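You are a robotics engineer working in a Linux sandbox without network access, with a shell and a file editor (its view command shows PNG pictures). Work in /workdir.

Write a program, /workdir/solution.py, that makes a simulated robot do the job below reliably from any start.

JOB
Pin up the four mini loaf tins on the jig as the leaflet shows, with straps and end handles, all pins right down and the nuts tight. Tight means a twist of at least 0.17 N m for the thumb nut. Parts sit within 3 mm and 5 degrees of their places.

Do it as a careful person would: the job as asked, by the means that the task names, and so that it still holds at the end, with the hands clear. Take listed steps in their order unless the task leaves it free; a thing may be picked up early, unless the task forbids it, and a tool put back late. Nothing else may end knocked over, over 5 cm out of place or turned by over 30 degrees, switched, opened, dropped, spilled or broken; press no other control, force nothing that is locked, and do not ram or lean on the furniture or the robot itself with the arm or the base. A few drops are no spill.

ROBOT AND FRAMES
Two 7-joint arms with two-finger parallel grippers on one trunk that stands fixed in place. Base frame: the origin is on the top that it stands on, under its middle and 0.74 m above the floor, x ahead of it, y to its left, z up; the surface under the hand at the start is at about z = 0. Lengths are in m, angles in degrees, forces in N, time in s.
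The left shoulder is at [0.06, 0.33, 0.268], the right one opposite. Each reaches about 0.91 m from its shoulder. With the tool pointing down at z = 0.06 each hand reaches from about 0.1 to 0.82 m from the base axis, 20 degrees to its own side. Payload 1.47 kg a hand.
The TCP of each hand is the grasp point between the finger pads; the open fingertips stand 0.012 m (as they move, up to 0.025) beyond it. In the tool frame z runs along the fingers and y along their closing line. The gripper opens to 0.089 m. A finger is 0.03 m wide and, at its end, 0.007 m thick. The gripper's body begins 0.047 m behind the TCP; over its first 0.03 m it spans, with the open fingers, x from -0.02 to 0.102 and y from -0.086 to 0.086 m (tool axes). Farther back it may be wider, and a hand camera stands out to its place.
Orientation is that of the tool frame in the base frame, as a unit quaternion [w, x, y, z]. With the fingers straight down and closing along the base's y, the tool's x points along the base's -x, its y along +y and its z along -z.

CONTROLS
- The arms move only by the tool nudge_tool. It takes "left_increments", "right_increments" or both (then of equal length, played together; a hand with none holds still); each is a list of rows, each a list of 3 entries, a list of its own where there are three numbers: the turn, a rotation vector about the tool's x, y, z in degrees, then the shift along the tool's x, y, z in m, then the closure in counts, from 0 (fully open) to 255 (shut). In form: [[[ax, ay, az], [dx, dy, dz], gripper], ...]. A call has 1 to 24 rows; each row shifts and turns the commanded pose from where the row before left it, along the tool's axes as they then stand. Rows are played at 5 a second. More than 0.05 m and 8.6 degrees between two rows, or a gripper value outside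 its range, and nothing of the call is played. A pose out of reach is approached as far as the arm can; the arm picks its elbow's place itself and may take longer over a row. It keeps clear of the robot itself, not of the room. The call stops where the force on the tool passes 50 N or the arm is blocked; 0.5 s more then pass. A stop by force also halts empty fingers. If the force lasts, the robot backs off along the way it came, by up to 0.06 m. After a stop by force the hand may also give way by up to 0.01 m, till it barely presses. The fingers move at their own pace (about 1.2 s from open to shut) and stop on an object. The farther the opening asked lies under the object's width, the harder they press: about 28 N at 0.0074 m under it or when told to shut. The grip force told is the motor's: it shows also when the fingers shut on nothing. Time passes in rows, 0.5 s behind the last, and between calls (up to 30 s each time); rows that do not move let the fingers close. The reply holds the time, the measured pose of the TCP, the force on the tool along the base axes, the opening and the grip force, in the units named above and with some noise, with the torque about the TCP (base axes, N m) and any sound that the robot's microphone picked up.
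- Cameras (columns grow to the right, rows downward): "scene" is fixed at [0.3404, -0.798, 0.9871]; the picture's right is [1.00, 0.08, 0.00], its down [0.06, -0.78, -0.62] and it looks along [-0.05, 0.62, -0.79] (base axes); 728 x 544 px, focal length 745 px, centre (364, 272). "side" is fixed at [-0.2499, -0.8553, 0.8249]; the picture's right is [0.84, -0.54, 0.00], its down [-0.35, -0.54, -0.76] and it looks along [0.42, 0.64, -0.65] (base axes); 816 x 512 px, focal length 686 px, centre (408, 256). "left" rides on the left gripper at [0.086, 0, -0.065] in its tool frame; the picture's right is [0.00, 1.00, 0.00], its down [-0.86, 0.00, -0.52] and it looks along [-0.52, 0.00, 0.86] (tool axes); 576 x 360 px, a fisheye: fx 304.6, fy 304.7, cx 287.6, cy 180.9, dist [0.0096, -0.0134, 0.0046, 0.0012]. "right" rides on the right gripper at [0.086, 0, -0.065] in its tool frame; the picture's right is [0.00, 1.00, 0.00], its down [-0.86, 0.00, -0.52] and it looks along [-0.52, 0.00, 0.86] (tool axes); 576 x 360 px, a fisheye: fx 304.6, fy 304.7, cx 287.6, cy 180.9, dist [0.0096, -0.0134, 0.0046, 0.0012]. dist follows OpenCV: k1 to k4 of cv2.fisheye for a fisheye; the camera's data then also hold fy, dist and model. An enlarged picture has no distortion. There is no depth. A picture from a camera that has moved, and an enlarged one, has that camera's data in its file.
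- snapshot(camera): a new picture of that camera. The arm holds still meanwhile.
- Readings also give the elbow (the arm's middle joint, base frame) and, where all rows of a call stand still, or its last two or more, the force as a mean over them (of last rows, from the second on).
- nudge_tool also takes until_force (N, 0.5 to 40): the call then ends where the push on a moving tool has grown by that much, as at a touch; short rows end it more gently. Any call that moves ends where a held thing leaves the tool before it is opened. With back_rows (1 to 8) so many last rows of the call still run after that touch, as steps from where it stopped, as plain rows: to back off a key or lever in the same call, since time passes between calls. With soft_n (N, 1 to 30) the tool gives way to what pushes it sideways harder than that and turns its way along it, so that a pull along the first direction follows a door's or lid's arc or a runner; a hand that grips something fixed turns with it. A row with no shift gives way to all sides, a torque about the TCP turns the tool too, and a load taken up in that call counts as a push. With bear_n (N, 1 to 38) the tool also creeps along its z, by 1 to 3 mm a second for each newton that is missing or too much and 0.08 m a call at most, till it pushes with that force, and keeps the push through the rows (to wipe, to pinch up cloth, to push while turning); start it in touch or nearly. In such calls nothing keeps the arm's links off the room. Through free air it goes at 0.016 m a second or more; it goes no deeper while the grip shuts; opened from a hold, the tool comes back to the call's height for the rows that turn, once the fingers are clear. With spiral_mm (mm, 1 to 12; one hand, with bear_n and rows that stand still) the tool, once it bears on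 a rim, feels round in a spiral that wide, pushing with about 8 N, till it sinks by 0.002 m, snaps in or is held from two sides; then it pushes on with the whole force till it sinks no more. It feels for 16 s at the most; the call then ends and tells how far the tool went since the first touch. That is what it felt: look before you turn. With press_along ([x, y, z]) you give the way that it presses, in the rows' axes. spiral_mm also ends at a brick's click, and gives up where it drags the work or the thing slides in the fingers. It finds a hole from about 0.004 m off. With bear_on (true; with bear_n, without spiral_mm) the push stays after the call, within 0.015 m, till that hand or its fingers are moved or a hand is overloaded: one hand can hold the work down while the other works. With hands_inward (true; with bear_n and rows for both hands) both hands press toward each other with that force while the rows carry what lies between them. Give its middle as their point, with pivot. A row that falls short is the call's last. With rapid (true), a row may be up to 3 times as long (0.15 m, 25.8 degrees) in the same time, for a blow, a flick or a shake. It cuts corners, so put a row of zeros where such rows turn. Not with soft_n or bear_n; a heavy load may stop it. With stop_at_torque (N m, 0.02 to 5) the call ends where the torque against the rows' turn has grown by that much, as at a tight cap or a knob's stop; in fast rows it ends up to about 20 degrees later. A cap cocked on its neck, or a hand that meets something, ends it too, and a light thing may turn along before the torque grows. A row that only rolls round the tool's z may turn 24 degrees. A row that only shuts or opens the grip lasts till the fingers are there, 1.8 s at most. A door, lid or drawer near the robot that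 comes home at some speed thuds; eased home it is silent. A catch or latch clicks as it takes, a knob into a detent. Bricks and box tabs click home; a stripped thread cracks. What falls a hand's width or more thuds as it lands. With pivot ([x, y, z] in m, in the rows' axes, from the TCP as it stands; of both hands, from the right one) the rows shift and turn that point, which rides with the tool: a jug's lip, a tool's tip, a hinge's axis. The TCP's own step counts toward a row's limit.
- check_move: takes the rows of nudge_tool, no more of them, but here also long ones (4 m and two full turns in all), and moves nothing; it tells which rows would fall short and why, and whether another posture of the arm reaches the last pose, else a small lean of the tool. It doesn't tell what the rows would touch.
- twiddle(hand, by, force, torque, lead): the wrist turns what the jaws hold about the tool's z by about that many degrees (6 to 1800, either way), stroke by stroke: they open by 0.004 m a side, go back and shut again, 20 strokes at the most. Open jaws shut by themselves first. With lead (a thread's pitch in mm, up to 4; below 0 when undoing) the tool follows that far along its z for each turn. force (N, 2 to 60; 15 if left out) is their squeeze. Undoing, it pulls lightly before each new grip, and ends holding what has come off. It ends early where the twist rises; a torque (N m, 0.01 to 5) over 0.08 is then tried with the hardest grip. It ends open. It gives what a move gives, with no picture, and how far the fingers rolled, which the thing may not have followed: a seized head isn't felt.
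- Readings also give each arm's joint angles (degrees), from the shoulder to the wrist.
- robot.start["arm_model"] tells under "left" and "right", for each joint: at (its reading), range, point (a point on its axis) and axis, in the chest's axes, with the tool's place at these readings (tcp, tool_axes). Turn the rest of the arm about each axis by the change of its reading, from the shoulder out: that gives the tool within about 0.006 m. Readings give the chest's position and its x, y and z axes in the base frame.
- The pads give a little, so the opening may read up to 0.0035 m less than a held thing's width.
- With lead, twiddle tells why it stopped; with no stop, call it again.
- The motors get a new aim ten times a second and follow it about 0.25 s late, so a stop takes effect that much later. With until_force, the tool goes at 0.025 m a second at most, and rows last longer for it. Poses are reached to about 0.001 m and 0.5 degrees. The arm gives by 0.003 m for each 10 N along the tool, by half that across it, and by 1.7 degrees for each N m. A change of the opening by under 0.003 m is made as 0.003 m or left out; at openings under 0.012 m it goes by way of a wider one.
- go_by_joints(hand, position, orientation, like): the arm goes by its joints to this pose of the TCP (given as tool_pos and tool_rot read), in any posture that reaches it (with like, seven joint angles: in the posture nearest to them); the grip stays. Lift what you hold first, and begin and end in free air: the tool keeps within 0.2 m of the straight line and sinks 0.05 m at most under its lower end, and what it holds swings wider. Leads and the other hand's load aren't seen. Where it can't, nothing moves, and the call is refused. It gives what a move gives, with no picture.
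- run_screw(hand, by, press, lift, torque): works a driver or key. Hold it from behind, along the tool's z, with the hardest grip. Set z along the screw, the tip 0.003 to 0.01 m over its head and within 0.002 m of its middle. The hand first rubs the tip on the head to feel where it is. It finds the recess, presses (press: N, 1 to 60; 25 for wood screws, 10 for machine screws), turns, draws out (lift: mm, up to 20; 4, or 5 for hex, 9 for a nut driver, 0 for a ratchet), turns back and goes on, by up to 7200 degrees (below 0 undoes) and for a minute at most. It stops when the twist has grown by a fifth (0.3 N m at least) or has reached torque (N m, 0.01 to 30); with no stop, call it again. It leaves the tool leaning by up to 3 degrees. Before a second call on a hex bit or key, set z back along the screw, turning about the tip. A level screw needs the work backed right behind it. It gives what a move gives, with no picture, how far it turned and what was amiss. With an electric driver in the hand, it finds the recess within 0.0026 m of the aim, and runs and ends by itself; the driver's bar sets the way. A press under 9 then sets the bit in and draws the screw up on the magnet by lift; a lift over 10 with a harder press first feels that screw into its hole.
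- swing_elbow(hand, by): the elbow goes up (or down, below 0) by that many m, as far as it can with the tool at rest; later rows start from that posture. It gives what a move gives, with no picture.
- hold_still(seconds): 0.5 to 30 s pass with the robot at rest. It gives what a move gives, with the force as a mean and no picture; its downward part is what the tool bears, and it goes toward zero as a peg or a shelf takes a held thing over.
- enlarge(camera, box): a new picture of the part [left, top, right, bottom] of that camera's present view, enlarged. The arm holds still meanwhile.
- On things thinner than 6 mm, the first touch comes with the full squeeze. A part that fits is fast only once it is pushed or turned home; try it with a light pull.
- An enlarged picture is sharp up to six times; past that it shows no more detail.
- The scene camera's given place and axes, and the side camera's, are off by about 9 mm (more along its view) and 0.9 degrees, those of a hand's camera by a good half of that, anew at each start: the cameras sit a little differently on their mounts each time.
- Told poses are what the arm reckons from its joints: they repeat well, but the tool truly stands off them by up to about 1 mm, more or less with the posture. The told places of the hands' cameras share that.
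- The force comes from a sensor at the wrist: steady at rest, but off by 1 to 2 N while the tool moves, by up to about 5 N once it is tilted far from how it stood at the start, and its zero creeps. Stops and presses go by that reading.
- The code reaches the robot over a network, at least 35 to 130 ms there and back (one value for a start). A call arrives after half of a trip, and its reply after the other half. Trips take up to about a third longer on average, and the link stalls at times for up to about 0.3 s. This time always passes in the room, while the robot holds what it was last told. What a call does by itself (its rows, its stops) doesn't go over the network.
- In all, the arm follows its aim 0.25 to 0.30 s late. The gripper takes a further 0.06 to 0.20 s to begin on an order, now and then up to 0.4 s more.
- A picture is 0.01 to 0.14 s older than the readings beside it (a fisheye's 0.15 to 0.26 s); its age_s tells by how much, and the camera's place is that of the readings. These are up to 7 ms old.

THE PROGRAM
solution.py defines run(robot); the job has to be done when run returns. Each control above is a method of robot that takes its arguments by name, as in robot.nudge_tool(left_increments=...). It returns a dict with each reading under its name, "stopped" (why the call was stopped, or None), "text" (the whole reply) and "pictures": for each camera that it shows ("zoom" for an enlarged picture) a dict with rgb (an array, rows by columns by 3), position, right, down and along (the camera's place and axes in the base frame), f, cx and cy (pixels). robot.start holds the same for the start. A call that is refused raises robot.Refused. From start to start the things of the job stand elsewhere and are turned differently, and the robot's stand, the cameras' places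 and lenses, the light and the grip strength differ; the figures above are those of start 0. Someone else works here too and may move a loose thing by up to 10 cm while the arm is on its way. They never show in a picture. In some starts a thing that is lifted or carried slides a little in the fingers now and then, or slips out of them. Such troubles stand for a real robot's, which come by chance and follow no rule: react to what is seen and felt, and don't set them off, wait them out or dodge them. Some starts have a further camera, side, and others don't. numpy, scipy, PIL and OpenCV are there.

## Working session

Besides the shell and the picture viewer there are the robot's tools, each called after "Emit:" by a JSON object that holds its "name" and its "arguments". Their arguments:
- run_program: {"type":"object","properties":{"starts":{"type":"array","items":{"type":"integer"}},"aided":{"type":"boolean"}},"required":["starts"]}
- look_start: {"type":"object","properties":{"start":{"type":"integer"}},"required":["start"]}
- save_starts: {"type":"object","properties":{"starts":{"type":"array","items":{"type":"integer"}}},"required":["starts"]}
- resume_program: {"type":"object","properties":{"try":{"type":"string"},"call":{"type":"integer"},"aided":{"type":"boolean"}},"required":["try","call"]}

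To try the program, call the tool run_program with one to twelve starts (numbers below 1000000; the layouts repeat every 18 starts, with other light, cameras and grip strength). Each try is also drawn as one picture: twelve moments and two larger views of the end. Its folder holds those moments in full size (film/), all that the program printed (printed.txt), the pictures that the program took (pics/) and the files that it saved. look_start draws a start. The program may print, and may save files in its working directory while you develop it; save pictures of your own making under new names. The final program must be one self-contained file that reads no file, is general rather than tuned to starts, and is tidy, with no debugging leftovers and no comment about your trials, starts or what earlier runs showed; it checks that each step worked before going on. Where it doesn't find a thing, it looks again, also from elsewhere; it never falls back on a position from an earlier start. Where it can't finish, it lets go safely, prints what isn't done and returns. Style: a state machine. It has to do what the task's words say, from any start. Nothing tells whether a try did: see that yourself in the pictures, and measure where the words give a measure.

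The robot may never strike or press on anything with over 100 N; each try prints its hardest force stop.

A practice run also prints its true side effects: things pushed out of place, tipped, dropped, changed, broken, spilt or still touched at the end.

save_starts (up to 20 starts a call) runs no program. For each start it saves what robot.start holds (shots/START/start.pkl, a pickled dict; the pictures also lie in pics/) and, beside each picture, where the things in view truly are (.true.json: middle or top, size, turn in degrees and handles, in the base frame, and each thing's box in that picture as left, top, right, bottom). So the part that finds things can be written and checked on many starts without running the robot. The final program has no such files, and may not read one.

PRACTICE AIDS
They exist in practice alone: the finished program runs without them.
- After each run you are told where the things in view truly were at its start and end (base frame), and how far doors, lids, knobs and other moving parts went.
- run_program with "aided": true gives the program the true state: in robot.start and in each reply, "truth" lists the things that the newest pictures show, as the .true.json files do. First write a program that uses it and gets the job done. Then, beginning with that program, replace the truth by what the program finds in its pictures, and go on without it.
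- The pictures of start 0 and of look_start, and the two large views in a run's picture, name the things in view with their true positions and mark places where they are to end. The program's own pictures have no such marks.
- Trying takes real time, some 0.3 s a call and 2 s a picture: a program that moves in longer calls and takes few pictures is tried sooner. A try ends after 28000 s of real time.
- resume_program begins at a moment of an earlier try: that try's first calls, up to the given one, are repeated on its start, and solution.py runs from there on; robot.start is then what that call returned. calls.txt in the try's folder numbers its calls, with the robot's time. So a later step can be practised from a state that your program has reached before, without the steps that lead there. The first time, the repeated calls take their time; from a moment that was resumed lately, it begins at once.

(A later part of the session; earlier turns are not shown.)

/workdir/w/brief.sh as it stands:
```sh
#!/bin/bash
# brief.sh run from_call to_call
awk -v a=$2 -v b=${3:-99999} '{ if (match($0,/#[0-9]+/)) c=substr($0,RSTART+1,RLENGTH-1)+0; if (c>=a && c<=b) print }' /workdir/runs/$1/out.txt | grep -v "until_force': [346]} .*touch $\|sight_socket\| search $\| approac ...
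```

Emit:
{"name": "run_program", "arguments": {"starts": [145,149,150,152,153,154,156,157,158,159,160,161]}}

```text
start 145: the program ran to its end; ended at 1733 s after 736 calls; force stops 0; side effects: none; picture: runs/025_start145/film.png
truly, at the start (base frame, m): mini loaf tin middle [0.094, 0.236, 0.021], turned 98.0 degrees; mini loaf tin middle [0.25, 0.453, 0.021], turned 32.0 degrees; mini loaf tin middle [0.381, 0.308, 0.021], turned -80.0 degrees; mini loaf tin middle [0.459, 0.402, 0.021], turned -82.0 degrees; flat strap middle [0.418, 0.05, 0.015], turned -90.0 degrees; flat strap middle [0.466, 0.05, 0.015], turned -90.0 degrees; tack pin middle [0.195, -0.205, 0.025], turned -90.0 degrees; tack pin middle [0.195, -0.25, 0.025], turned -90.0 degrees; tack pin middle [0.238, -0.205, 0.025], turned -90.0 degrees; tack pin middle [0.238, -0.25, 0.025], turned -90.0 degrees; tack pin middle [0.281, -0.205, 0.025], turned -90.0 degrees; tack pin middle [0.281, -0.25, 0.025], turned -90.0 degrees; tack pin middle [0.324, -0.205, 0.025], turned -90.0 degrees; tack pin middle [0.324, -0.25, 0.025], turned -90.0 degrees; end handle middle [0.478, -0.229, 0.009], turned -82.0 degrees; end handle middle [0.415, -0.327, 0.009], turned -101.0 degrees
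truly, at the end (base frame, m): mini loaf tin middle [0.3, 0.167, 0.039], turned 91.0 degrees; mini loaf tin middle [0.3, 0.088, 0.039], turned -90.0 degrees; mini loaf tin middle [0.3, -0.067, 0.039], turned -90.0 degrees; mini loaf tin middle [0.3, 0.01, 0.039], turned -90.0 degrees; flat strap middle [0.268, 0.049, 0.061], turned -90.0 degrees; flat strap middle [0.332, 0.05, 0.061], turned -90.0 degrees; tack pin middle [0.332, 0.011, 0.062], turned -44.0 degrees; tack pin middle [0.268, 0.167, 0.062], turned -45.0 degrees; tack pin middle [0.268, 0.011, 0.062], turned -90.0 degrees; tack pin middle [0.332, 0.167, 0.062], turned 58.0 degrees; tack pin middle [0.268, -0.067, 0.062], turned -90.0 degrees; tack pin middle [0.268, 0.089, 0.062], turned -90.0 degrees; tack pin middle [0.332, -0.067, 0.062], turned -90.0 degrees; tack pin middle [0.332, 0.089, 0.062], turned -45.0 degrees; end handle middle [0.299, -0.129, 0.071], turned -90.0 degrees; end handle middle [0.301, 0.229, 0.071], turned 90.0 degrees
 677.5 #439 recover !!!!!!!! the pin was not made out between the fingers
 682.6 #444 recover !!!!!!!! the pin was not made out between the fingers
 695.8 #450 recover !!!!!!!! the pin had to be gripped afresh
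 718.1 #466 recover !!!!!!!! the pin lay otherwise than it had seemed
 723.6 #471 recover !!!!!!!! the right arm did not get there (out of reach)
 761.3 #502 recover !!!!!!!! the left arm did not get there (stopped in row 21 (left hand): the held thing left the tool; the commanded pose is now the measured one)
 798.2 #533 recover !!!!!!!! the pin had to be gripped afresh
END t 1733.2

start 149: the program ran to its end; ended at 1402 s after 501 calls; force stops 0; side effects: none; picture: runs/025_start149/film.png
truly, at the start (base frame, m): mini loaf tin middle [0.185, 0.274, 0.021], turned 122.0 degrees; mini loaf tin middle [0.248, 0.408, 0.021], turned -111.0 degrees; mini loaf tin middle [0.337, 0.303, 0.021], turned -86.0 degrees; mini loaf tin middle [0.458, 0.476, 0.021], turned 62.0 degrees; flat strap middle [0.418, 0.05, 0.015], turned -90.0 degrees; flat strap middle [0.466, 0.05, 0.015], turned -90.0 degrees; tack pin middle [0.195, -0.205, 0.025], turned -90.0 degrees; tack pin middle [0.195, -0.25, 0.025], turned -90.0 degrees; tack pin middle [0.238, -0.205, 0.025], turned -90.0 degrees; tack pin middle [0.238, -0.25, 0.025], turned -90.0 degrees; tack pin middle [0.281, -0.205, 0.025], turned -90.0 degrees; tack pin middle [0.281, -0.25, 0.025], turned -90.0 degrees; tack pin middle [0.324, -0.205, 0.025], turned -90.0 degrees; tack pin middle [0.324, -0.25, 0.025], turned -90.0 degrees; end handle middle [0.478, -0.179, 0.009], turned -82.0 degrees; end handle middle [0.454, -0.315, 0.009], turned -106.0 degrees
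truly, at the end (base frame, m): mini loaf tin middle [0.3, 0.011, 0.039], turned 90.0 degrees; mini loaf tin middle [0.301, 0.166, 0.039], turned -90.0 degrees; mini loaf tin middle [0.301, -0.067, 0.039], turned -90.0 degrees; mini loaf tin middle [0.3, 0.088, 0.039], turned 90.0 degrees; flat strap middle [0.268, 0.049, 0.061], turned -90.0 degrees; flat strap middle [0.333, 0.049, 0.061], turned -90.0 degrees; tack pin middle [0.332, 0.01, 0.062], turned -45.0 degrees; tack pin middle [0.332, 0.166, 0.062], turned -45.0 degrees; tack pin middle [0.268, 0.011, 0.062], turned -90.0 degrees; tack pin middle [0.268, 0.167, 0.062], turned -45.0 degrees; tack pin middle [0.268, -0.067, 0.062], turned -90.0 degrees; tack pin middle [0.268, 0.089, 0.062], turned -90.0 degrees; tack pin middle [0.332, -0.067, 0.062], turned -90.0 degrees; tack pin middle [0.332, 0.089, 0.062], turned -45.0 degrees; end handle middle [0.301, -0.128, 0.071], turned -90.0 degrees; end handle middle [0.301, 0.229, 0.071], turned 90.0 degrees
END t 1402.1

start 150: the program ran to its end; ended at 977 s after 772 calls; force stops 0; side effects: none; picture: runs/025_start150/film.png
truly, at the start (base frame, m): mini loaf tin middle [0.165, 0.496, 0.021], turned -89.0 degrees; mini loaf tin middle [0.099, 0.616, 0.021], turned 91.0 degrees; mini loaf tin middle [0.36, 0.532, 0.021], turned -65.0 degrees; mini loaf tin middle [0.29, 0.657, 0.021], turned 128.0 degrees; flat strap middle [0.414, 0.252, 0.015], turned -90.0 degrees; flat strap middle [0.466, 0.25, 0.015], turned -90.0 degrees; tack pin middle [0.195, -0.005, 0.025], turned -90.0 degrees; tack pin middle [0.195, -0.05, 0.025], turned -90.0 degrees; tack pin middle [0.238, -0.005, 0.025], turned -90.0 degrees; tack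 pin middle [0.238, -0.05, 0.025], turned -90.0 degrees; tack pin middle [0.281, -0.005, 0.025], turned -90.0 degrees; tack pin middle [0.281, -0.05, 0.025], turned -90.0 degrees; tack pin middle [0.324, -0.005, 0.025], turned -90.0 degrees; tack pin middle [0.324, -0.05, 0.025], turned -90.0 degrees; end handle middle [0.489, -0.017, 0.009], turned -98.0 degrees; end handle middle [0.45, -0.115, 0.009], turned -104.0 degrees
truly, at the end (base frame, m): mini loaf tin middle [0.205, 0.535, 0.025], turned 91.0 degrees; mini loaf tin middle [0.299, 0.29, 0.039], turned 90.0 degrees; mini loaf tin middle [0.299, 0.134, 0.039], turned -90.0 degrees; mini loaf tin middle [0.3, 0.212, 0.039], turned 90.0 degrees; flat strap middle [0.414, 0.245, 0.015], turned -90.0 degrees; flat strap middle [0.466, 0.25, 0.015], turned -90.0 degrees; tack pin middle [0.195, -0.005, 0.025], turned -90.0 degrees; tack pin middle [0.195, -0.05, 0.025], turned -90.0 degrees; tack pin middle [0.238, -0.005, 0.025], turned -90.0 degrees; tack pin middle [0.238, -0.05, 0.025], turned -90.0 degrees; tack pin middle [0.281, -0.005, 0.025], turned -90.0 degrees; tack pin middle [0.281, -0.05, 0.025], turned -90.0 degrees; tack pin middle [0.324, -0.005, 0.025], turned -90.0 degrees; tack pin middle [0.324, -0.05, 0.025], turned -90.0 degrees; end handle middle [0.489, -0.017, 0.009], turned -98.0 degrees; end handle middle [0.45, -0.115, 0.009], turned -104.0 degrees
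  49.3 #32 recover !!!!!!!! the tin was no longer where it had been seen
  87.0 #64 recover !!!!!!!! the left arm did not get there (stopped in row 5 (left hand): the held thing left the tool; the commanded pose is now the measured one)
 181.8 #130 recover !!!!!!!! the left arm did not get there (stopped in row 1 (left hand): the held thing left the tool; the commanded pose is now the measured one)
 506.0 #390 recover !!!!!!!! the tin was no longer where it had been seen
 799.2 #623 recover !!!!!!!! the tin was no longer where it had been seen
 968.6 #771 give_up !!!!!!!! too many calls for one part
Stopped because too many calls for one part. Not done: 1 x tin, 2 x strap, 8 x pin, 2 x end handle, 4 x thumb nut
END t 976.6

start 152: the program ran to its end; ended at 1391 s after 536 calls; force stops 0; side effects: none; picture: runs/025_start152/film.png
truly, at the start (base frame, m): mini loaf tin middle [0.135, 0.677, 0.021], turned -122.0 degrees; mini loaf tin middle [0.174, 0.817, 0.021], turned -158.0 degrees; mini loaf tin middle [0.443, 0.734, 0.021], turned -97.0 degrees; mini loaf tin middle [0.398, 0.873, 0.021], turned 27.0 degrees; flat strap middle [0.418, 0.45, 0.015], turned -90.0 degrees; flat strap middle [0.466, 0.45, 0.015], turned -90.0 degrees; tack pin middle [0.195, 0.195, 0.025], turned -90.0 degrees; tack pin middle [0.195, 0.15, 0.025], turned -90.0 degrees; tack pin middle [0.238, 0.195, 0.025], turned -90.0 degrees; tack pin middle [0.238, 0.15, 0.025], turned -90.0 degrees; tack pin middle [0.281, 0.195, 0.025], turned -90.0 degrees; tack pin middle [0.281, 0.15, 0.025], turned -90.0 degrees; tack pin middle [0.324, 0.195, 0.025], turned -90.0 degrees; tack pin middle [0.324, 0.15, 0.025], turned -90.0 degrees; end handle middle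 [0.421, 0.184, 0.009], turned -94.0 degrees; end handle middle [0.466, 0.078, 0.009], turned -80.0 degrees
truly, at the end (base frame, m): mini loaf tin middle [0.3, 0.333, 0.039], turned 90.0 degrees; mini loaf tin middle [0.301, 0.411, 0.039], turned 90.0 degrees; mini loaf tin middle [0.301, 0.489, 0.039], turned 90.0 degrees; mini loaf tin middle [0.3, 0.567, 0.039], turned -90.0 degrees; flat strap middle [0.269, 0.45, 0.061], turned -90.0 degrees; flat strap middle [0.332, 0.45, 0.061], turned -90.0 degrees; tack pin middle [0.268, 0.567, 0.062], turned 0.0 degrees; tack pin middle [0.332, 0.567, 0.062], turned 34.0 degrees; tack pin middle [0.268, 0.333, 0.062], turned -37.0 degrees; tack pin middle [0.268, 0.489, 0.062], turned 0.0 degrees; tack pin middle [0.268, 0.411, 0.062], turned -45.0 degrees; tack pin middle [0.332, 0.489, 0.062], turned 0.0 degrees; tack pin middle [0.332, 0.333, 0.062], turned -45.0 degrees; tack pin middle [0.332, 0.411, 0.062], turned -45.0 degrees; end handle middle [0.3, 0.272, 0.071], turned -90.0 degrees; end handle middle [0.3, 0.629, 0.071], turned 91.0 degrees
  85.1 #54 recover !!!!!!!! the left arm did not get there (stopped in row 7 (left hand): the held thing left the tool; the commanded pose is now the measured one)
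 509.4 #334 recover !!!!!!!! the left arm did not get there (stopped in row 19 (left hand): the held thing left the tool; the commanded pose is now the measured one)
END t 1390.5

start 153: the program ran to its end; ended at 1325 s after 484 calls; force stops 0; side effects: none; picture: runs/025_start153/film.png
truly, at the start (base frame, m): mini loaf tin middle [0.124, 0.64, 0.021], turned -41.0 degrees; mini loaf tin middle [0.252, 0.883, 0.021], turned -176.0 degrees; mini loaf tin middle [0.384, 0.709, 0.021], turned -77.0 degrees; mini loaf tin middle [0.393, 0.882, 0.021], turned -41.0 degrees; flat strap middle [0.418, 0.45, 0.015], turned -90.0 degrees; flat strap middle [0.466, 0.45, 0.015], turned -90.0 degrees; tack pin middle [0.195, 0.195, 0.025], turned -90.0 degrees; tack pin middle [0.195, 0.15, 0.025], turned -90.0 degrees; tack pin middle [0.238, 0.195, 0.025], turned -90.0 degrees; tack pin middle [0.238, 0.15, 0.025], turned -90.0 degrees; tack pin middle [0.281, 0.195, 0.025], turned -90.0 degrees; tack pin middle [0.281, 0.15, 0.025], turned -90.0 degrees; tack pin middle [0.324, 0.195, 0.025], turned -90.0 degrees; tack pin middle [0.324, 0.15, 0.025], turned -90.0 degrees; end handle middle [0.502, 0.18, 0.009], turned -79.0 degrees; end handle middle [0.435, 0.083, 0.009], turned -76.0 degrees
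truly, at the end (base frame, m): mini loaf tin middle [0.3, 0.333, 0.039], turned -90.0 degrees; mini loaf tin middle [0.301, 0.567, 0.039], turned 90.0 degrees; mini loaf tin middle [0.3, 0.411, 0.039], turned -90.0 degrees; mini loaf tin middle [0.301, 0.489, 0.039], turned -90.0 degrees; flat strap middle [0.268, 0.45, 0.061], turned -90.0 degrees; flat strap middle [0.333, 0.45, 0.061], turned -90.0 degrees; tack pin middle [0.268, 0.567, 0.062], turned 0.0 degrees; tack pin middle [0.332, 0.567, 0.062], turned -12.0 degrees; tack pin middle [0.268, 0.333, 0.062], turned -45.0 degrees; tack pin middle [0.268, 0.489, 0.062], turned 0.0 degrees; tack pin middle [0.268, 0.411, 0.062], turned -45.0 degrees; tack pin middle [0.332, 0.489, 0.062], turned 0.0 degrees; tack pin middle [0.332, 0.333, 0.062], turned -46.0 degrees; tack pin middle [0.332, 0.411, 0.062], turned -45.0 degrees; end handle middle [0.299, 0.271, 0.071], turned -90.0 degrees; end handle middle [0.301, 0.629, 0.071], turned 91.0 degrees
END t 1325.0

start 154: the program ran to its end; ended at 1396 s after 529 calls; force stops 0; side effects: none; picture: runs/025_start154/film.png
truly, at the start (base frame, m): mini loaf tin middle [0.091, 0.717, 0.021], turned 1.0 degrees; mini loaf tin middle [0.212, 0.847, 0.021], turned 123.0 degrees; mini loaf tin middle [0.32, 0.715, 0.021], turned -88.0 degrees; mini loaf tin middle [0.394, 0.848, 0.021], turned 76.0 degrees; flat strap middle [0.418, 0.45, 0.015], turned -90.0 degrees; flat strap middle [0.466, 0.45, 0.015], turned -90.0 degrees; tack pin middle [0.195, 0.195, 0.025], turned -90.0 degrees; tack pin middle [0.195, 0.15, 0.025], turned -90.0 degrees; tack pin middle [0.238, 0.195, 0.025], turned -90.0 degrees; tack pin middle [0.238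, 0.15, 0.025], turned -90.0 degrees; tack pin middle [0.281, 0.195, 0.025], turned -90.0 degrees; tack pin middle [0.281, 0.15, 0.025], turned -90.0 degrees; tack pin middle [0.324, 0.195, 0.025], turned -90.0 degrees; tack pin middle [0.324, 0.15, 0.025], turned -90.0 degrees; end handle middle [0.499, 0.187, 0.009], turned -71.0 degrees; end handle middle [0.483, 0.092, 0.009], turned -100.0 degrees
truly, at the end (base frame, m): mini loaf tin middle [0.301, 0.567, 0.039], turned -90.0 degrees; mini loaf tin middle [0.301, 0.411, 0.039], turned 90.0 degrees; mini loaf tin middle [0.3, 0.333, 0.039], turned -91.0 degrees; mini loaf tin middle [0.301, 0.489, 0.039], turned 90.0 degrees; flat strap middle [0.268, 0.451, 0.061], turned -90.0 degrees; flat strap middle [0.333, 0.45, 0.061], turned -90.0 degrees; tack pin middle [0.268, 0.567, 0.062], turned 0.0 degrees; tack pin middle [0.332, 0.567, 0.062], turned 0.0 degrees; tack pin middle [0.268, 0.333, 0.062], turned -45.0 degrees; tack pin middle [0.268, 0.489, 0.062], turned 0.0 degrees; tack pin middle [0.268, 0.411, 0.062], turned -45.0 degrees; tack pin middle [0.332, 0.489, 0.062], turned 0.0 degrees; tack pin middle [0.333, 0.333, 0.062], turned -45.0 degrees; tack pin middle [0.332, 0.411, 0.062], turned -45.0 degrees; end handle middle [0.3, 0.629, 0.071], turned 91.0 degrees; end handle middle [0.299, 0.271, 0.071], turned -90.0 degrees
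  55.2 #35 recover !!!!!!!! the fingers did not close on the tin
END t 1395.8

start 156: the program ran to its end; ended at 1317 s after 494 calls; force stops 0; side effects: none; picture: runs/025_start156/film.png
truly, at the start (base frame, m): mini loaf tin middle [0.162, 0.504, 0.021], turned -119.0 degrees; mini loaf tin middle [0.087, 0.635, 0.021], turned -44.0 degrees; mini loaf tin middle [0.31, 0.537, 0.021], turned -105.0 degrees; mini loaf tin middle [0.289, 0.719, 0.021], turned -78.0 degrees; flat strap middle [0.418, 0.25, 0.015], turned -90.0 degrees; flat strap middle [0.466, 0.25, 0.015], turned -90.0 degrees; tack pin middle [0.195, -0.005, 0.025], turned -90.0 degrees; tack pin middle [0.195, -0.05, 0.025], turned -90.0 degrees; tack pin middle [0.238, -0.005, 0.025], turned -90.0 degrees; tack pin middle [0.238, -0.05, 0.025], turned -90.0 degrees; tack pin middle [0.281, -0.005, 0.025], turned -90.0 degrees; tack pin middle [0.281, -0.05, 0.025], turned -90.0 degrees; tack pin middle [0.324, -0.005, 0.025], turned -90.0 degrees; tack pin middle [0.324, -0.05, 0.025], turned -90.0 degrees; end handle middle [0.489, -0.028, 0.009], turned -106.0 degrees; end handle middle [0.431, -0.135, 0.009], turned -77.0 degrees
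truly, at the end (base frame, m): mini loaf tin middle [0.3, 0.211, 0.039], turned 90.0 degrees; mini loaf tin middle [0.301, 0.367, 0.039], turned -90.0 degrees; mini loaf tin middle [0.3, 0.133, 0.039], turned -90.0 degrees; mini loaf tin middle [0.301, 0.289, 0.039], turned 90.0 degrees; flat strap middle [0.269, 0.25, 0.061], turned -90.0 degrees; flat strap middle [0.333, 0.25, 0.061], turned -90.0 degrees; tack pin middle [0.332, 0.211, 0.062], turned -45.0 degrees; tack pin middle [0.332, 0.367, 0.062], turned 0.0 degrees; tack pin middle [0.268, 0.21, 0.062], turned -45.0 degrees; tack pin middle [0.268, 0.367, 0.062], turned 0.0 degrees; tack pin middle [0.268, 0.133, 0.062], turned -90.0 degrees; tack pin middle [0.268, 0.289, 0.062], turned -45.0 degrees; tack pin middle [0.332, 0.133, 0.062], turned -90.0 degrees; tack pin middle [0.332, 0.289, 0.062], turned -45.0 degrees; end handle middle [0.299, 0.072, 0.071], turned -90.0 degrees; end handle middle [0.3, 0.429, 0.071], turned 90.0 degrees
END t 1316.9

start 157: the program ran to its end; ended at 1314 s after 486 calls; force stops 0; side effects: none; picture: runs/025_start157/film.png
truly, at the start (base frame, m): mini loaf tin middle [0.077, 0.626, 0.021], turned -42.0 degrees; mini loaf tin middle [0.247, 0.754, 0.021], turned -76.0 degrees; mini loaf tin middle [0.41, 0.717, 0.021], turned -98.0 degrees; mini loaf tin middle [0.321, 0.86, 0.021], turned -112.0 degrees; flat strap middle [0.418, 0.45, 0.015], turned -90.0 degrees; flat strap middle [0.466, 0.45, 0.015], turned -90.0 degrees; tack pin middle [0.195, 0.195, 0.025], turned -90.0 degrees; tack pin middle [0.195, 0.15, 0.025], turned -90.0 degrees; tack pin middle [0.238, 0.195, 0.025], turned -90.0 degrees; tack pin middle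 [0.238, 0.15, 0.025], turned -90.0 degrees; tack pin middle [0.281, 0.195, 0.025], turned -90.0 degrees; tack pin middle [0.281, 0.15, 0.025], turned -90.0 degrees; tack pin middle [0.324, 0.195, 0.025], turned -90.0 degrees; tack pin middle [0.324, 0.15, 0.025], turned -90.0 degrees; end handle middle [0.49, 0.182, 0.009], turned -121.0 degrees; end handle middle [0.436, 0.101, 0.009], turned -92.0 degrees
truly, at the end (base frame, m): mini loaf tin middle [0.3, 0.333, 0.039], turned -90.0 degrees; mini loaf tin middle [0.301, 0.489, 0.039], turned -89.0 degrees; mini loaf tin middle [0.301, 0.411, 0.039], turned -89.0 degrees; mini loaf tin middle [0.301, 0.567, 0.039], turned -90.0 degrees; flat strap middle [0.268, 0.45, 0.061], turned -90.0 degrees; flat strap middle [0.333, 0.451, 0.061], turned -90.0 degrees; tack pin middle [0.268, 0.567, 0.062], turned 0.0 degrees; tack pin middle [0.332, 0.567, 0.062], turned 0.0 degrees; tack pin middle [0.269, 0.333, 0.062], turned -46.0 degrees; tack pin middle [0.268, 0.489, 0.062], turned 0.0 degrees; tack pin middle [0.269, 0.411, 0.062], turned -44.0 degrees; tack pin middle [0.332, 0.489, 0.062], turned 0.0 degrees; tack pin middle [0.333, 0.333, 0.062], turned -45.0 degrees; tack pin middle [0.333, 0.411, 0.062], turned -45.0 degrees; end handle middle [0.301, 0.629, 0.071], turned 91.0 degrees; end handle middle [0.299, 0.271, 0.071], turned -89.0 degrees
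END t 1314.5

start 158: the program ran to its end; ended at 1535 s after 548 calls; force stops 0; side effects: none; picture: runs/025_start158/film.png
truly, at the start (base frame, m): mini loaf tin middle [0.225, 0.338, 0.021], turned -91.0 degrees; mini loaf tin middle [0.188, 0.432, 0.021], turned 116.0 degrees; mini loaf tin middle [0.377, 0.31, 0.021], turned -102.0 degrees; mini loaf tin middle [0.32, 0.481, 0.021], turned -171.0 degrees; flat strap middle [0.418, 0.05, 0.015], turned -90.0 degrees; flat strap middle [0.466, 0.05, 0.015], turned -90.0 degrees; tack pin middle [0.195, -0.205, 0.025], turned -90.0 degrees; tack pin middle [0.195, -0.25, 0.025], turned -90.0 degrees; tack pin middle [0.238, -0.205, 0.025], turned -90.0 degrees; tack pin middle [0.238, -0.25, 0.025], turned -90.0 degrees; tack pin middle [0.281, -0.205, 0.025], turned -90.0 degrees; tack pin middle [0.281, -0.25, 0.025], turned -90.0 degrees; tack pin middle [0.324, -0.205, 0.025], turned -90.0 degrees; tack pin middle [0.324, -0.25, 0.025], turned -90.0 degrees; end handle middle [0.483, -0.243, 0.009], turned -89.0 degrees; end handle middle [0.495, -0.312, 0.009], turned -74.0 degrees
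truly, at the end (base frame, m): mini loaf tin middle [0.3, 0.088, 0.039], turned -90.0 degrees; mini loaf tin middle [0.3, 0.166, 0.039], turned 90.0 degrees; mini loaf tin middle [0.3, -0.067, 0.039], turned -90.0 degrees; mini loaf tin middle [0.3, 0.01, 0.039], turned 90.0 degrees; flat strap middle [0.268, 0.049, 0.061], turned -90.0 degrees; flat strap middle [0.332, 0.049, 0.061], turned -90.0 degrees; tack pin middle [0.332, 0.01, 0.062], turned -45.0 degrees; tack pin middle [0.332, 0.167, 0.062], turned -45.0 degrees; tack pin middle [0.268, 0.011, 0.062], turned -90.0 degrees; tack pin middle [0.268, 0.167, 0.062], turned -45.0 degrees; tack pin middle [0.268, -0.067, 0.062], turned -91.0 degrees; tack pin middle [0.268, 0.089, 0.062], turned -90.0 degrees; tack pin middle [0.332, -0.067, 0.062], turned -90.0 degrees; tack pin middle [0.332, 0.088, 0.062], turned -45.0 degrees; end handle middle [0.3, -0.129, 0.071], turned -90.0 degrees; end handle middle [0.3, 0.229, 0.071], turned 89.0 degrees
 126.7 #74 recover !!!!!!!! the fingers did not close on the tin
END t 1535.3

start 159: the program ran to its end; ended at 1407 s after 551 calls; force stops 0; side effects: none; picture: runs/025_start159/film.png
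truly, at the start (base frame, m): mini loaf tin middle [0.133, 0.703, 0.021], turned -66.0 degrees; mini loaf tin middle [0.214, 0.845, 0.021], turned -77.0 degrees; mini loaf tin middle [0.479, 0.742, 0.021], turned -91.0 degrees; mini loaf tin middle [0.394, 0.895, 0.021], turned -99.0 degrees; flat strap middle [0.418, 0.45, 0.015], turned -90.0 degrees; flat strap middle [0.466, 0.45, 0.015], turned -90.0 degrees; tack pin middle [0.195, 0.195, 0.025], turned -90.0 degrees; tack pin middle [0.195, 0.15, 0.025], turned -90.0 degrees; tack pin middle [0.238, 0.195, 0.025], turned -90.0 degrees; tack pin middle [0.238, 0.15, 0.025], turned -90.0 degrees; tack pin middle [0.281, 0.195, 0.025], turned -90.0 degrees; tack pin middle [0.281, 0.15, 0.025], turned -90.0 degrees; tack pin middle [0.324, 0.195, 0.025], turned -90.0 degrees; tack pin middle [0.324, 0.15, 0.025], turned -90.0 degrees; end handle middle [0.421, 0.211, 0.009], turned -84.0 degrees; end handle middle [0.459, 0.126, 0.009], turned -75.0 degrees
truly, at the end (base frame, m): mini loaf tin middle [0.301, 0.332, 0.039], turned -90.0 degrees; mini loaf tin middle [0.301, 0.489, 0.039], turned -90.0 degrees; mini loaf tin middle [0.301, 0.411, 0.039], turned -90.0 degrees; mini loaf tin middle [0.301, 0.567, 0.039], turned -90.0 degrees; flat strap middle [0.268, 0.45, 0.061], turned -90.0 degrees; flat strap middle [0.333, 0.45, 0.061], turned -90.0 degrees; tack pin middle [0.269, 0.567, 0.062], turned -1.0 degrees; tack pin middle [0.332, 0.567, 0.062], turned 0.0 degrees; tack pin middle [0.268, 0.333, 0.062], turned -44.0 degrees; tack pin middle [0.268, 0.489, 0.062], turned 0.0 degrees; tack pin middle [0.268, 0.411, 0.062], turned -45.0 degrees; tack pin middle [0.332, 0.489, 0.062], turned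 0.0 degrees; tack pin middle [0.332, 0.333, 0.062], turned -45.0 degrees; tack pin middle [0.332, 0.411, 0.062], turned -45.0 degrees; end handle middle [0.3, 0.271, 0.071], turned -90.0 degrees; end handle middle [0.301, 0.629, 0.071], turned 90.0 degrees
 143.7 #93 recover !!!!!!!! the left arm did not get there (stopped in row 5 (left hand): the held thing left the tool; the commanded pose is now the measured one)
1159.0 #484 recover !!!!!!!! the left arm did not get there (stopped in row 24 (left hand): the held thing left the tool; the commanded pose is now the measured one)
1180.5 #503 recover !!!!!!!! the left arm did not get there (stopped in row 12 (left hand): the held thing left the tool; the commanded pose is now the measured one)
END t 1407.1

start 160: the program ran to its end; ended at 1322 s after 486 calls; force stops 0; side effects: none; picture: runs/025_start160/film.png
truly, at the start (base frame, m): mini loaf tin middle [0.075, 0.612, 0.021], turned 13.0 degrees; mini loaf tin middle [0.221, 0.809, 0.021], turned -132.0 degrees; mini loaf tin middle [0.393, 0.731, 0.021], turned 115.0 degrees; mini loaf tin middle [0.448, 0.868, 0.021], turned -127.0 degrees; flat strap middle [0.418, 0.45, 0.015], turned -90.0 degrees; flat strap middle [0.466, 0.45, 0.015], turned -90.0 degrees; tack pin middle [0.195, 0.195, 0.025], turned -90.0 degrees; tack pin middle [0.195, 0.15, 0.025], turned -90.0 degrees; tack pin middle [0.238, 0.195, 0.025], turned -90.0 degrees; tack pin middle [0.238, 0.15, 0.025], turned -90.0 degrees; tack pin middle [0.281, 0.195, 0.025], turned -90.0 degrees; tack pin middle [0.281, 0.15, 0.025], turned -90.0 degrees; tack pin middle [0.324, 0.195, 0.025], turned -90.0 degrees; tack pin middle [0.324, 0.15, 0.025], turned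 -90.0 degrees; end handle middle [0.443, 0.203, 0.009], turned 83.0 degrees; end handle middle [0.438, 0.123, 0.009], turned -120.0 degrees
truly, at the end (base frame, m): mini loaf tin middle [0.301, 0.568, 0.039], turned -90.0 degrees; mini loaf tin middle [0.301, 0.411, 0.039], turned 90.0 degrees; mini loaf tin middle [0.301, 0.333, 0.039], turned 90.0 degrees; mini loaf tin middle [0.301, 0.489, 0.039], turned -90.0 degrees; flat strap middle [0.268, 0.451, 0.061], turned -90.0 degrees; flat strap middle [0.333, 0.451, 0.061], turned -90.0 degrees; tack pin middle [0.268, 0.567, 0.062], turned 0.0 degrees; tack pin middle [0.332, 0.567, 0.062], turned 0.0 degrees; tack pin middle [0.268, 0.333, 0.062], turned -45.0 degrees; tack pin middle [0.268, 0.489, 0.062], turned 0.0 degrees; tack pin middle [0.268, 0.411, 0.062], turned -45.0 degrees; tack pin middle [0.332, 0.489, 0.062], turned 0.0 degrees; tack pin middle [0.332, 0.333, 0.062], turned -45.0 degrees; tack pin middle [0.332, 0.411, 0.062], turned -45.0 degrees; end handle middle [0.299, 0.629, 0.071], turned 90.0 degrees; end handle middle [0.299, 0.271, 0.071], turned -89.0 degrees
END t 1321.5

start 161: the program ran to its end; ended at 1382 s after 556 calls; force stops 0; side effects: none; picture: runs/025_start161/film.png
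truly, at the start (base frame, m): mini loaf tin middle [0.079, 0.566, 0.021], turned -122.0 degrees; mini loaf tin middle [0.21, 0.748, 0.021], turned 145.0 degrees; mini loaf tin middle [0.36, 0.627, 0.021], turned -78.0 degrees; mini loaf tin middle [0.341, 0.75, 0.021], turned 47.0 degrees; flat strap middle [0.418, 0.35, 0.015], turned -90.0 degrees; flat strap middle [0.466, 0.35, 0.015], turned -90.0 degrees; tack pin middle [0.195, 0.095, 0.025], turned -90.0 degrees; tack pin middle [0.195, 0.05, 0.025], turned -90.0 degrees; tack pin middle [0.238, 0.095, 0.025], turned -90.0 degrees; tack pin middle [0.238, 0.05, 0.025], turned -90.0 degrees; tack pin middle [0.281, 0.095, 0.025], turned -90.0 degrees; tack pin middle [0.281, 0.05, 0.025], turned -90.0 degrees; tack pin middle [0.324, 0.095, 0.025], turned -90.0 degrees; tack pin middle [0.324, 0.05, 0.025], turned -90.0 degrees; end handle middle [0.475, 0.105, 0.009], turned -97.0 degrees; end handle middle [0.309, -0.063, 0.009], turned -74.0 degrees
truly, at the end (base frame, m): mini loaf tin middle [0.301, 0.466, 0.039], turned 90.0 degrees; mini loaf tin middle [0.301, 0.311, 0.039], turned 90.0 degrees; mini loaf tin middle [0.301, 0.233, 0.039], turned -90.0 degrees; mini loaf tin middle [0.301, 0.389, 0.039], turned -90.0 degrees; flat strap middle [0.269, 0.349, 0.061], turned -90.0 degrees; flat strap middle [0.333, 0.35, 0.061], turned -90.0 degrees; tack pin middle [0.268, 0.389, 0.062], turned 0.0 degrees; tack pin middle [0.332, 0.467, 0.062], turned 0.0 degrees; tack pin middle [0.268, 0.233, 0.062], turned -45.0 degrees; tack pin middle [0.268, 0.467, 0.062], turned 0.0 degrees; tack pin middle [0.268, 0.311, 0.062], turned -37.0 degrees; tack pin middle [0.332, 0.388, 0.062], turned -45.0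 degrees; tack pin middle [0.332, 0.233, 0.062], turned -90.0 degrees; tack pin middle [0.332, 0.31, 0.062], turned -45.0 degrees; end handle middle [0.3, 0.171, 0.071], turned -90.0 degrees; end handle middle [0.3, 0.529, 0.071], turned 90.0 degrees
 156.0 #100 recover !!!!!!!! the left arm did not get there (stopped in row 24 (left hand): the held thing left the tool; the commanded pose is now the measured one)
 314.3 #221 recover !!!!!!!! the left arm did not get there (stopped in row 4 (left hand): the held thing left the tool; the commanded pose is now the measured one)
 980.5 #481 recover !!!!!!!! the left arm did not get there (stopped in row 3 (left hand): the held thing left the tool; the commanded pose is now the measured one)
END t 1382.2
```

```bash
cd /workdir && W=220 w/brief.sh 025_start150 0 400 | head -120
```

```text
   0.0 #0 find_jig 
  14.6 #6 calibrate 
      #24 calibrate_hand ('left', array([0.3002, 0.251 , 0.    ]), np.float64(0.31))
  41.3 #24 next_step ======== 0 tin [ 0.    -0.117]
      #28 spot (0.062 0.281 z-0 l0 y26) (-0.008 0.406 z-0 l0 y38) (-0.133 0.245 z0 l0 y-179)
      #28 to_seat 77 errands [('l', 1.7), ('l', 2.2), ('l', 2.4)]
      #32 look 0.20 d [ 4.1 -3.6 -0. ]  
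  49.3 #32 recover !!!!!!!! the tin was no longer where it had been seen
      #56 spot (0.138 0.319 z-0 l0 y28) (-0.135 0.244 z0 l0 y1) (-0.005 0.404 z4 l2 y39)
      #56 to_seat 75 errands [('l', 1.9), ('l', 2.2), ('l', 2.6)]
      #60 look 0.92 d [ 3.  -0.2  2. ] (0.140 0.320 z0 l2 y29) 
  79.8 #61 grasp left part (0.140 0.320 z0 l2 y29) facing 29 lean 2 cost 1.94 -> seat 0 0 
      #64 nudge_tool {} [0.4383, 0.5716, 0.0977] F [-0.1, -0.2, 0.2] w 0.0335 row 5 (left): the held thing left the tool 
  87.0 #64 recover !!!!!!!!  row 5 (left hand): the held thing left the tool
      #81 spot (-0.135 0.244 z0 l0 y1) (0.148 0.328 z-0 l0 y32)
      #81 to_seat 74 errands [('l', 2.0), ('l', 2.2), ('l', 2.6)]
      #85 look 0.97 d [ 0.9 -0.5  0.9] (0.148 0.327 z1 l0 y33) 
 109.3 #86 grasp left part (0.148 0.327 z1 l0 y33) facing 33 lean 0 cost 1.98 -> seat 0 0 
 116.5 #89 carry w 0.0497 f 23.6
      route [(0.146, 0.3, 0.057), (0.146, 0.24, 0.025), (0.146, -0.117, 0.025), (0.146, -0.117, 0.066), (-0.0, -0.117, 0.066), (-0.0, -0.117, 0.066)]
      #93 in_grip 0.90 d [ -0.8  -0.2 -10. ] [ 0.4  1.4 -0.1] 
      #95 in_grip 0.94 d [-0.3  0.  -0.2] [ 0.   0.3 -0.1] 
 133.8 #99 check [0.3004, 0.134, 0.0745]
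      #101 look 0.95 d [-0.7 -0.6 -0. ]  
 135.6 #101 next_step ======== 1 tin [ 0.    -0.039]
      #101 to_seat 46 errands [('l', 1.9), ('l', 2.5), ('l', 2.5)]
      #106 look 0.92 d [-1.9  2.4 -3.8] (-0.006 0.407 z1 l1 y38) 
 143.6 #107 grasp left part (-0.006 0.407 z1 l1 y38) facing 38 lean 1 cost 1.88 -> seat 0 0 
 150.6 #110 carry w 0.0497 f 23.6
      route [(0.146, 0.3, 0.05), (0.146, 0.24, 0.025), (0.146, -0.039, 0.025), (0.146, -0.039, 0.066), (-0.0, -0.039, 0.066), (-0.0, -0.039, 0.066)]
      #114 in_grip 0.90 d [-1.  -0.4 -2. ] [ 0.6  0.9 -0.1] 
 166.3 #118 check [0.3017, 0.212, 0.0661]
      #120 look 0.96 d [ 0.5 -0.  -0. ]  
 168.1 #120 next_step ======== 2 tin [0.    0.039]
      #120 to_seat 22 errands [('l', 2.2), ('l', 2.7), ('l', 2.8)]
      (1 no way)
      #124 look 0.95 d [2.  3.2 1.7] (-0.133 0.247 z2 l0 y1) 
 174.4 #125 grasp left part (-0.133 0.247 z2 l0 y1) facing 1 lean -15 cost 2.18 -> seat 0 -15 
 181.1 #128 carry w 0.0482 f 0.6
      (1 no way)
      route [(-0.133, 0.247, 0.095), (0.0, 0.039, 0.095), (0.0, 0.039, 0.066)]
      #130 nudge_tool {} [0.1629, 0.4973, 0.1033] F [-0.4, -0.4, -0.3] w 0.0086 row 1 (left): the held thing left the tool 
 181.8 #130 recover !!!!!!!!  row 1 (left hand): the held thing left the tool
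      #152 spot (-0.202 0.367 z-0 l0 y2)
      #152 to_seat 30 errands [('l', 2.0), ('l', 2.0), ('l', 2.4)]
      #156 look 0.92 d [3.1 0.2 3. ] (-0.199 0.368 z2 l1 y2) 
 215.6 #157 grasp left part (-0.199 0.368 z2 l1 y2) facing 2 lean 1 cost 1.97 -> seat 0 0 
 222.5 #160 carry w 0.0497 f 23.5
      route [(0.146, 0.3, 0.05), (0.146, 0.24, 0.025), (0.146, 0.039, 0.025), (0.146, 0.039, 0.066), (0.0, 0.039, 0.066), (0.0, 0.039, 0.066)]
      #164 in_grip 0.88 d [-1.  -0.3 -2.4] [ 0.6  1.3 -0.1] 
 238.7 #168 check [0.3008, 0.2906, 0.0667]
      #170 look 0.95 d [ 0.1  0.6 -0. ]  
 240.5 #170 next_step ======== 3 tin [0.    0.117]
      #186 spot 
      #199 spot 
      #219 spot 
      #226 spot 
      #232 spot 
      #249 spot 
      #262 spot 
      #274 spot 
      #291 spot 
      #301 spot 
      #316 spot 
      #343 spot 
      #365 spot 
      #384 spot (0.129 -0.012 z8 l39 y-179)
      #384 to_seat 8 errands [('l', 4.4), ('l', 5.0), ('l', 5.2)]
      #390 look 0.19 d [30.3  0.7  7.8] (0.124 -0.031 z14 l30 y74) 
 506.0 #390 recover !!!!!!!! the tin was no longer where it had been seen
```

View /workdir/runs/025_start150/film.png

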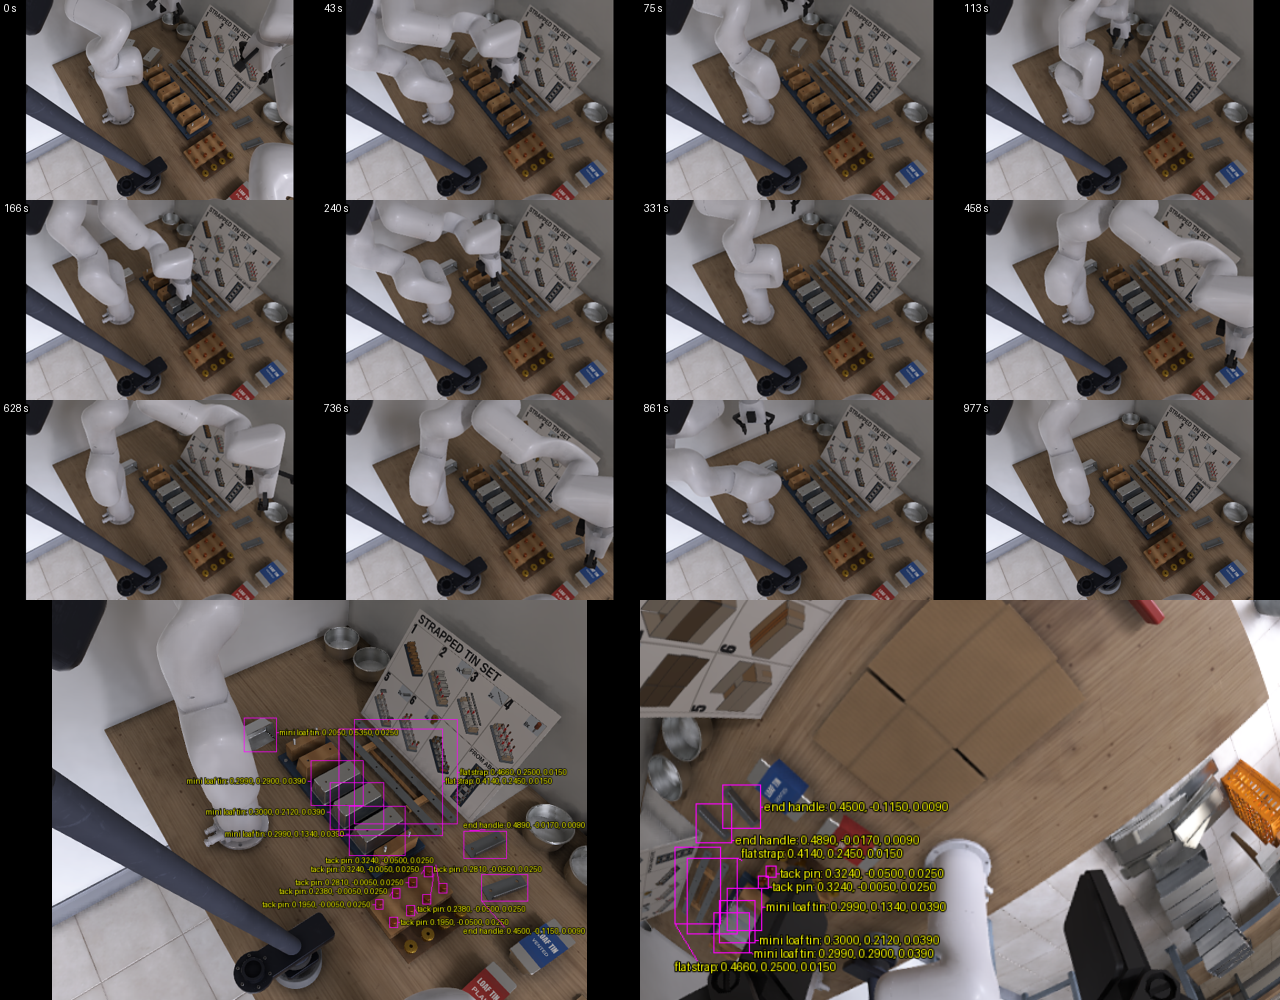

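```bash
cd /workdir && ls runs/025_start150/ runs/025_start150/pics | head -60; W=220 w/brief.sh 025_start150 400 800 | grep -v "spot $" | head -40; cat w/rows.py; python3 w/rows.py 025_start150 125 131 1
```

```text
runs/025_start150/:
cal.pkl
calls.txt
film
film.png
log.pkl
notes.pkl
out.txt
pics
printed.txt
solution.py

runs/025_start150/pics:
000_left.json
000_left.png
000_right.json
000_right.png
000_scene.json
000_scene.png
000_side.json
000_side.png
008_left.json
008_left.png
012_zoom.json
012_zoom.png
015_zoom.json
015_zoom.png
019_zoom.json
019_zoom.png
022_zoom.json
022_zoom.png
026_zoom.json
026_zoom.png
029_zoom.json
029_zoom.png
034_left.json
034_left.png
039_zoom.json
039_zoom.png
045_left.json
045_left.png
047_zoom.json
047_zoom.png
048_zoom.json
048_zoom.png
049_zoom.json
049_zoom.png
050_zoom.json
050_zoom.png
051_zoom.json
051_zoom.png
053_zoom.json
053_zoom.png
054_zoom.json
054_zoom.png
055_zoom.json
055_zoom.png
056_zoom.json
056_zoom.png
057_zoom.json
      #610 spot (0.152 -0.079 z-4 l37 y-180)
      #610 to_seat 0 errands []
      #618 to_lay_by 0 errands []
 780.8 #618 drag 
      #618 drags 96 errands [('l', 2.1), ('l', 2.1), ('l', 2.1)]
      #623 look 0.38 d [36.1 -5.6 10.3] (0.152 -0.084 z14 l15 y-268) 
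 799.2 #623 recover !!!!!!!! the tin was no longer where it had been seen
 968.6 #771 give_up !!!!!!!! too many calls for one part
Stopped because too many calls for one part. Not done: 1 x tin, 2 x strap, 8 x pin, 2 x end handle, 4 x thumb nut
 968.6 #771 retreat 
END t 976.6
import sys; from lib import *
L=rawlog(sys.argv[1])
for i in range(int(sys.argv[2]),int(sys.argv[3])+1):
    n,k,d,_=L[i]
    side='left' if 'left_increments' in k or k.get('hand')=='left' or k.get('camera')=='left' else 'right'
    inc=k.get(side+'_increments')
    print(i,n,side,len(inc) if inc else '',{a:v for a,v in k.items() if 'incr' not in a},d.get(side+'_tool_pos'),d.get(side+'_tool_rot'),'F',d.get(side+'_wrist_force'),d.get(side+'_joint angles'))
    if len(sys.argv)>4 or n=='check_move': print('     ',d['text'][:400].replace('\n',' | '))
125 nudge_tool left 1 {} [0.1743, 0.4968, 0.0895] [0.003, 0.992, 0.01, -0.13] F [-0.2, -0.4, 0.1] [-10.1, -41.1, -39.8, 168.5, -38.1, 64.7, -15.7]
      t: 174.4 | left_tool_pos: [0.1743, 0.4968, 0.0895] | left_tool_rot: [0.003, 0.992, 0.01, -0.13] | left_wrist_force: [-0.2, -0.4, 0.1] | left_moment: [0.05, -0.03, -0.02] | left_width: 0.0637 | left_grip_force: 0.0 | left_joint angles: [-10.1, -41.1, -39.8, 168.5, -38.1, 64.7, -15.7] | left_elbow: [-0.106, 0.3351, 0.515] | right_tool_pos: [0.3091, -0.5695, 0.4189] | right_tool_rot: [-0.001, 0.924, -0.383, 0.001] | right
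126 nudge_tool left 14 {'until_force': 5} [0.1632, 0.4973, 0.0492] [0.002, 0.992, 0.01, -0.13] F [-0.3, -0.3, 0.0] [-11.6, -33.2, -45.1, 172.0, -43.8, 53.4, -15.2]
      t: 177.8 | left_tool_pos: [0.1632, 0.4973, 0.0492] | left_tool_rot: [0.002, 0.992, 0.01, -0.13] | left_wrist_force: [-0.3, -0.3, 0.0] | left_moment: [0.04, -0.05, -0.02] | left_width: 0.0637 | left_grip_force: 0.1 | left_joint angles: [-11.6, -33.2, -45.1, 172.0, -43.8, 53.4, -15.2] | left_elbow: [-0.0739, 0.34, 0.5331] | right_tool_pos: [0.3091, -0.5695, 0.419] | right_tool_rot: [-0.001, 0.924, -0.383, 0.001] | right_
127 nudge_tool left 1 {} [0.1633, 0.4972, 0.0493] [0.002, 0.992, 0.01, -0.13] F [-0.1, -0.5, 0.1] [-11.6, -33.2, -45.1, 172.0, -43.8, 53.5, -15.2]
      t: 179.5 | left_tool_pos: [0.1633, 0.4972, 0.0493] | left_tool_rot: [0.002, 0.992, 0.01, -0.13] | left_wrist_force: [-0.1, -0.5, 0.1] | left_mean force: [-0.19, -0.31, 0.14] | left_moment: [0.06, -0.02, -0.03] | left_width: 0.05 | left_grip_force: 23.9 | left_joint angles: [-11.6, -33.2, -45.1, 172.0, -43.8, 53.5, -15.2] | left_elbow: [-0.0739, 0.34, 0.5331] | right_tool_pos: [0.3091, -0.5695, 0.4189] | right_tool_rot:
128 nudge_tool left 5 {} [0.1632, 0.4977, 0.0981] [0.001, 0.991, 0.011, -0.13] F [-0.2, -0.2, -0.2] [-13.3, -45.2, -38.0, 169.2, -38.1, 68.1, -17.5]
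      t: 181.1 | left_tool_pos: [0.1632, 0.4977, 0.0981] | left_tool_rot: [0.001, 0.991, 0.011, -0.13] | left_wrist_force: [-0.2, -0.2, -0.2] | left_moment: [0.02, -0.03, -0.02] | left_width: 0.0482 | left_grip_force: 0.6 | left_joint angles: [-13.3, -45.2, -38.0, 169.2, -38.1, 68.1, -17.5] | left_elbow: [-0.1209, 0.3202, 0.5039] | right_tool_pos: [0.3091, -0.5695, 0.419] | right_tool_rot: [-0.001, 0.924, -0.383, 0.001] | ri
129 check_move left 5 {} None None F None None
      every row is in reach
130 nudge_tool left 14 {} [0.1629, 0.4973, 0.1033] [0.001, 0.992, 0.011, -0.129] F [-0.4, -0.4, -0.3] [-13.4, -46.4, -37.2, 168.9, -37.5, 69.5, -17.7]
      t: 181.8 | left_tool_pos: [0.1629, 0.4973, 0.1033] | left_tool_rot: [0.001, 0.992, 0.011, -0.129] | left_wrist_force: [-0.4, -0.4, -0.3] | left_moment: [0.03, -0.06, -0.04] | left_width: 0.0086 | left_grip_force: 1.3 | left_joint angles: [-13.4, -46.4, -37.2, 168.9, -37.5, 69.5, -17.7] | left_elbow: [-0.1257, 0.3178, 0.4998] | right_tool_pos: [0.3091, -0.5695, 0.419] | right_tool_rot: [-0.001, 0.924, -0.383, 0.001] | r
131 nudge_tool left 1 {} [0.1629, 0.4971, 0.1029] [0.001, 0.991, 0.011, -0.13] F [-0.1, -0.3, -0.3] [-13.4, -46.2, -37.3, 168.9, -37.5, 69.4, -17.7]
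      t: 182.7 | left_tool_pos: [0.1629, 0.4971, 0.1029] | left_tool_rot: [0.001, 0.991, 0.011, -0.13] | left_wrist_force: [-0.1, -0.3, -0.3] | left_mean force: [-0.31, -0.25, -0.36] | left_moment: [0.04, -0.02, -0.03] | left_width: 0.0 | left_grip_force: 19.6 | left_joint angles: [-13.4, -46.2, -37.3, 168.9, -37.5, 69.4, -17.7] | left_elbow: [-0.125, 0.319, 0.501] | right_tool_pos: [0.3091, -0.5695, 0.419] | right_tool_rot:
```

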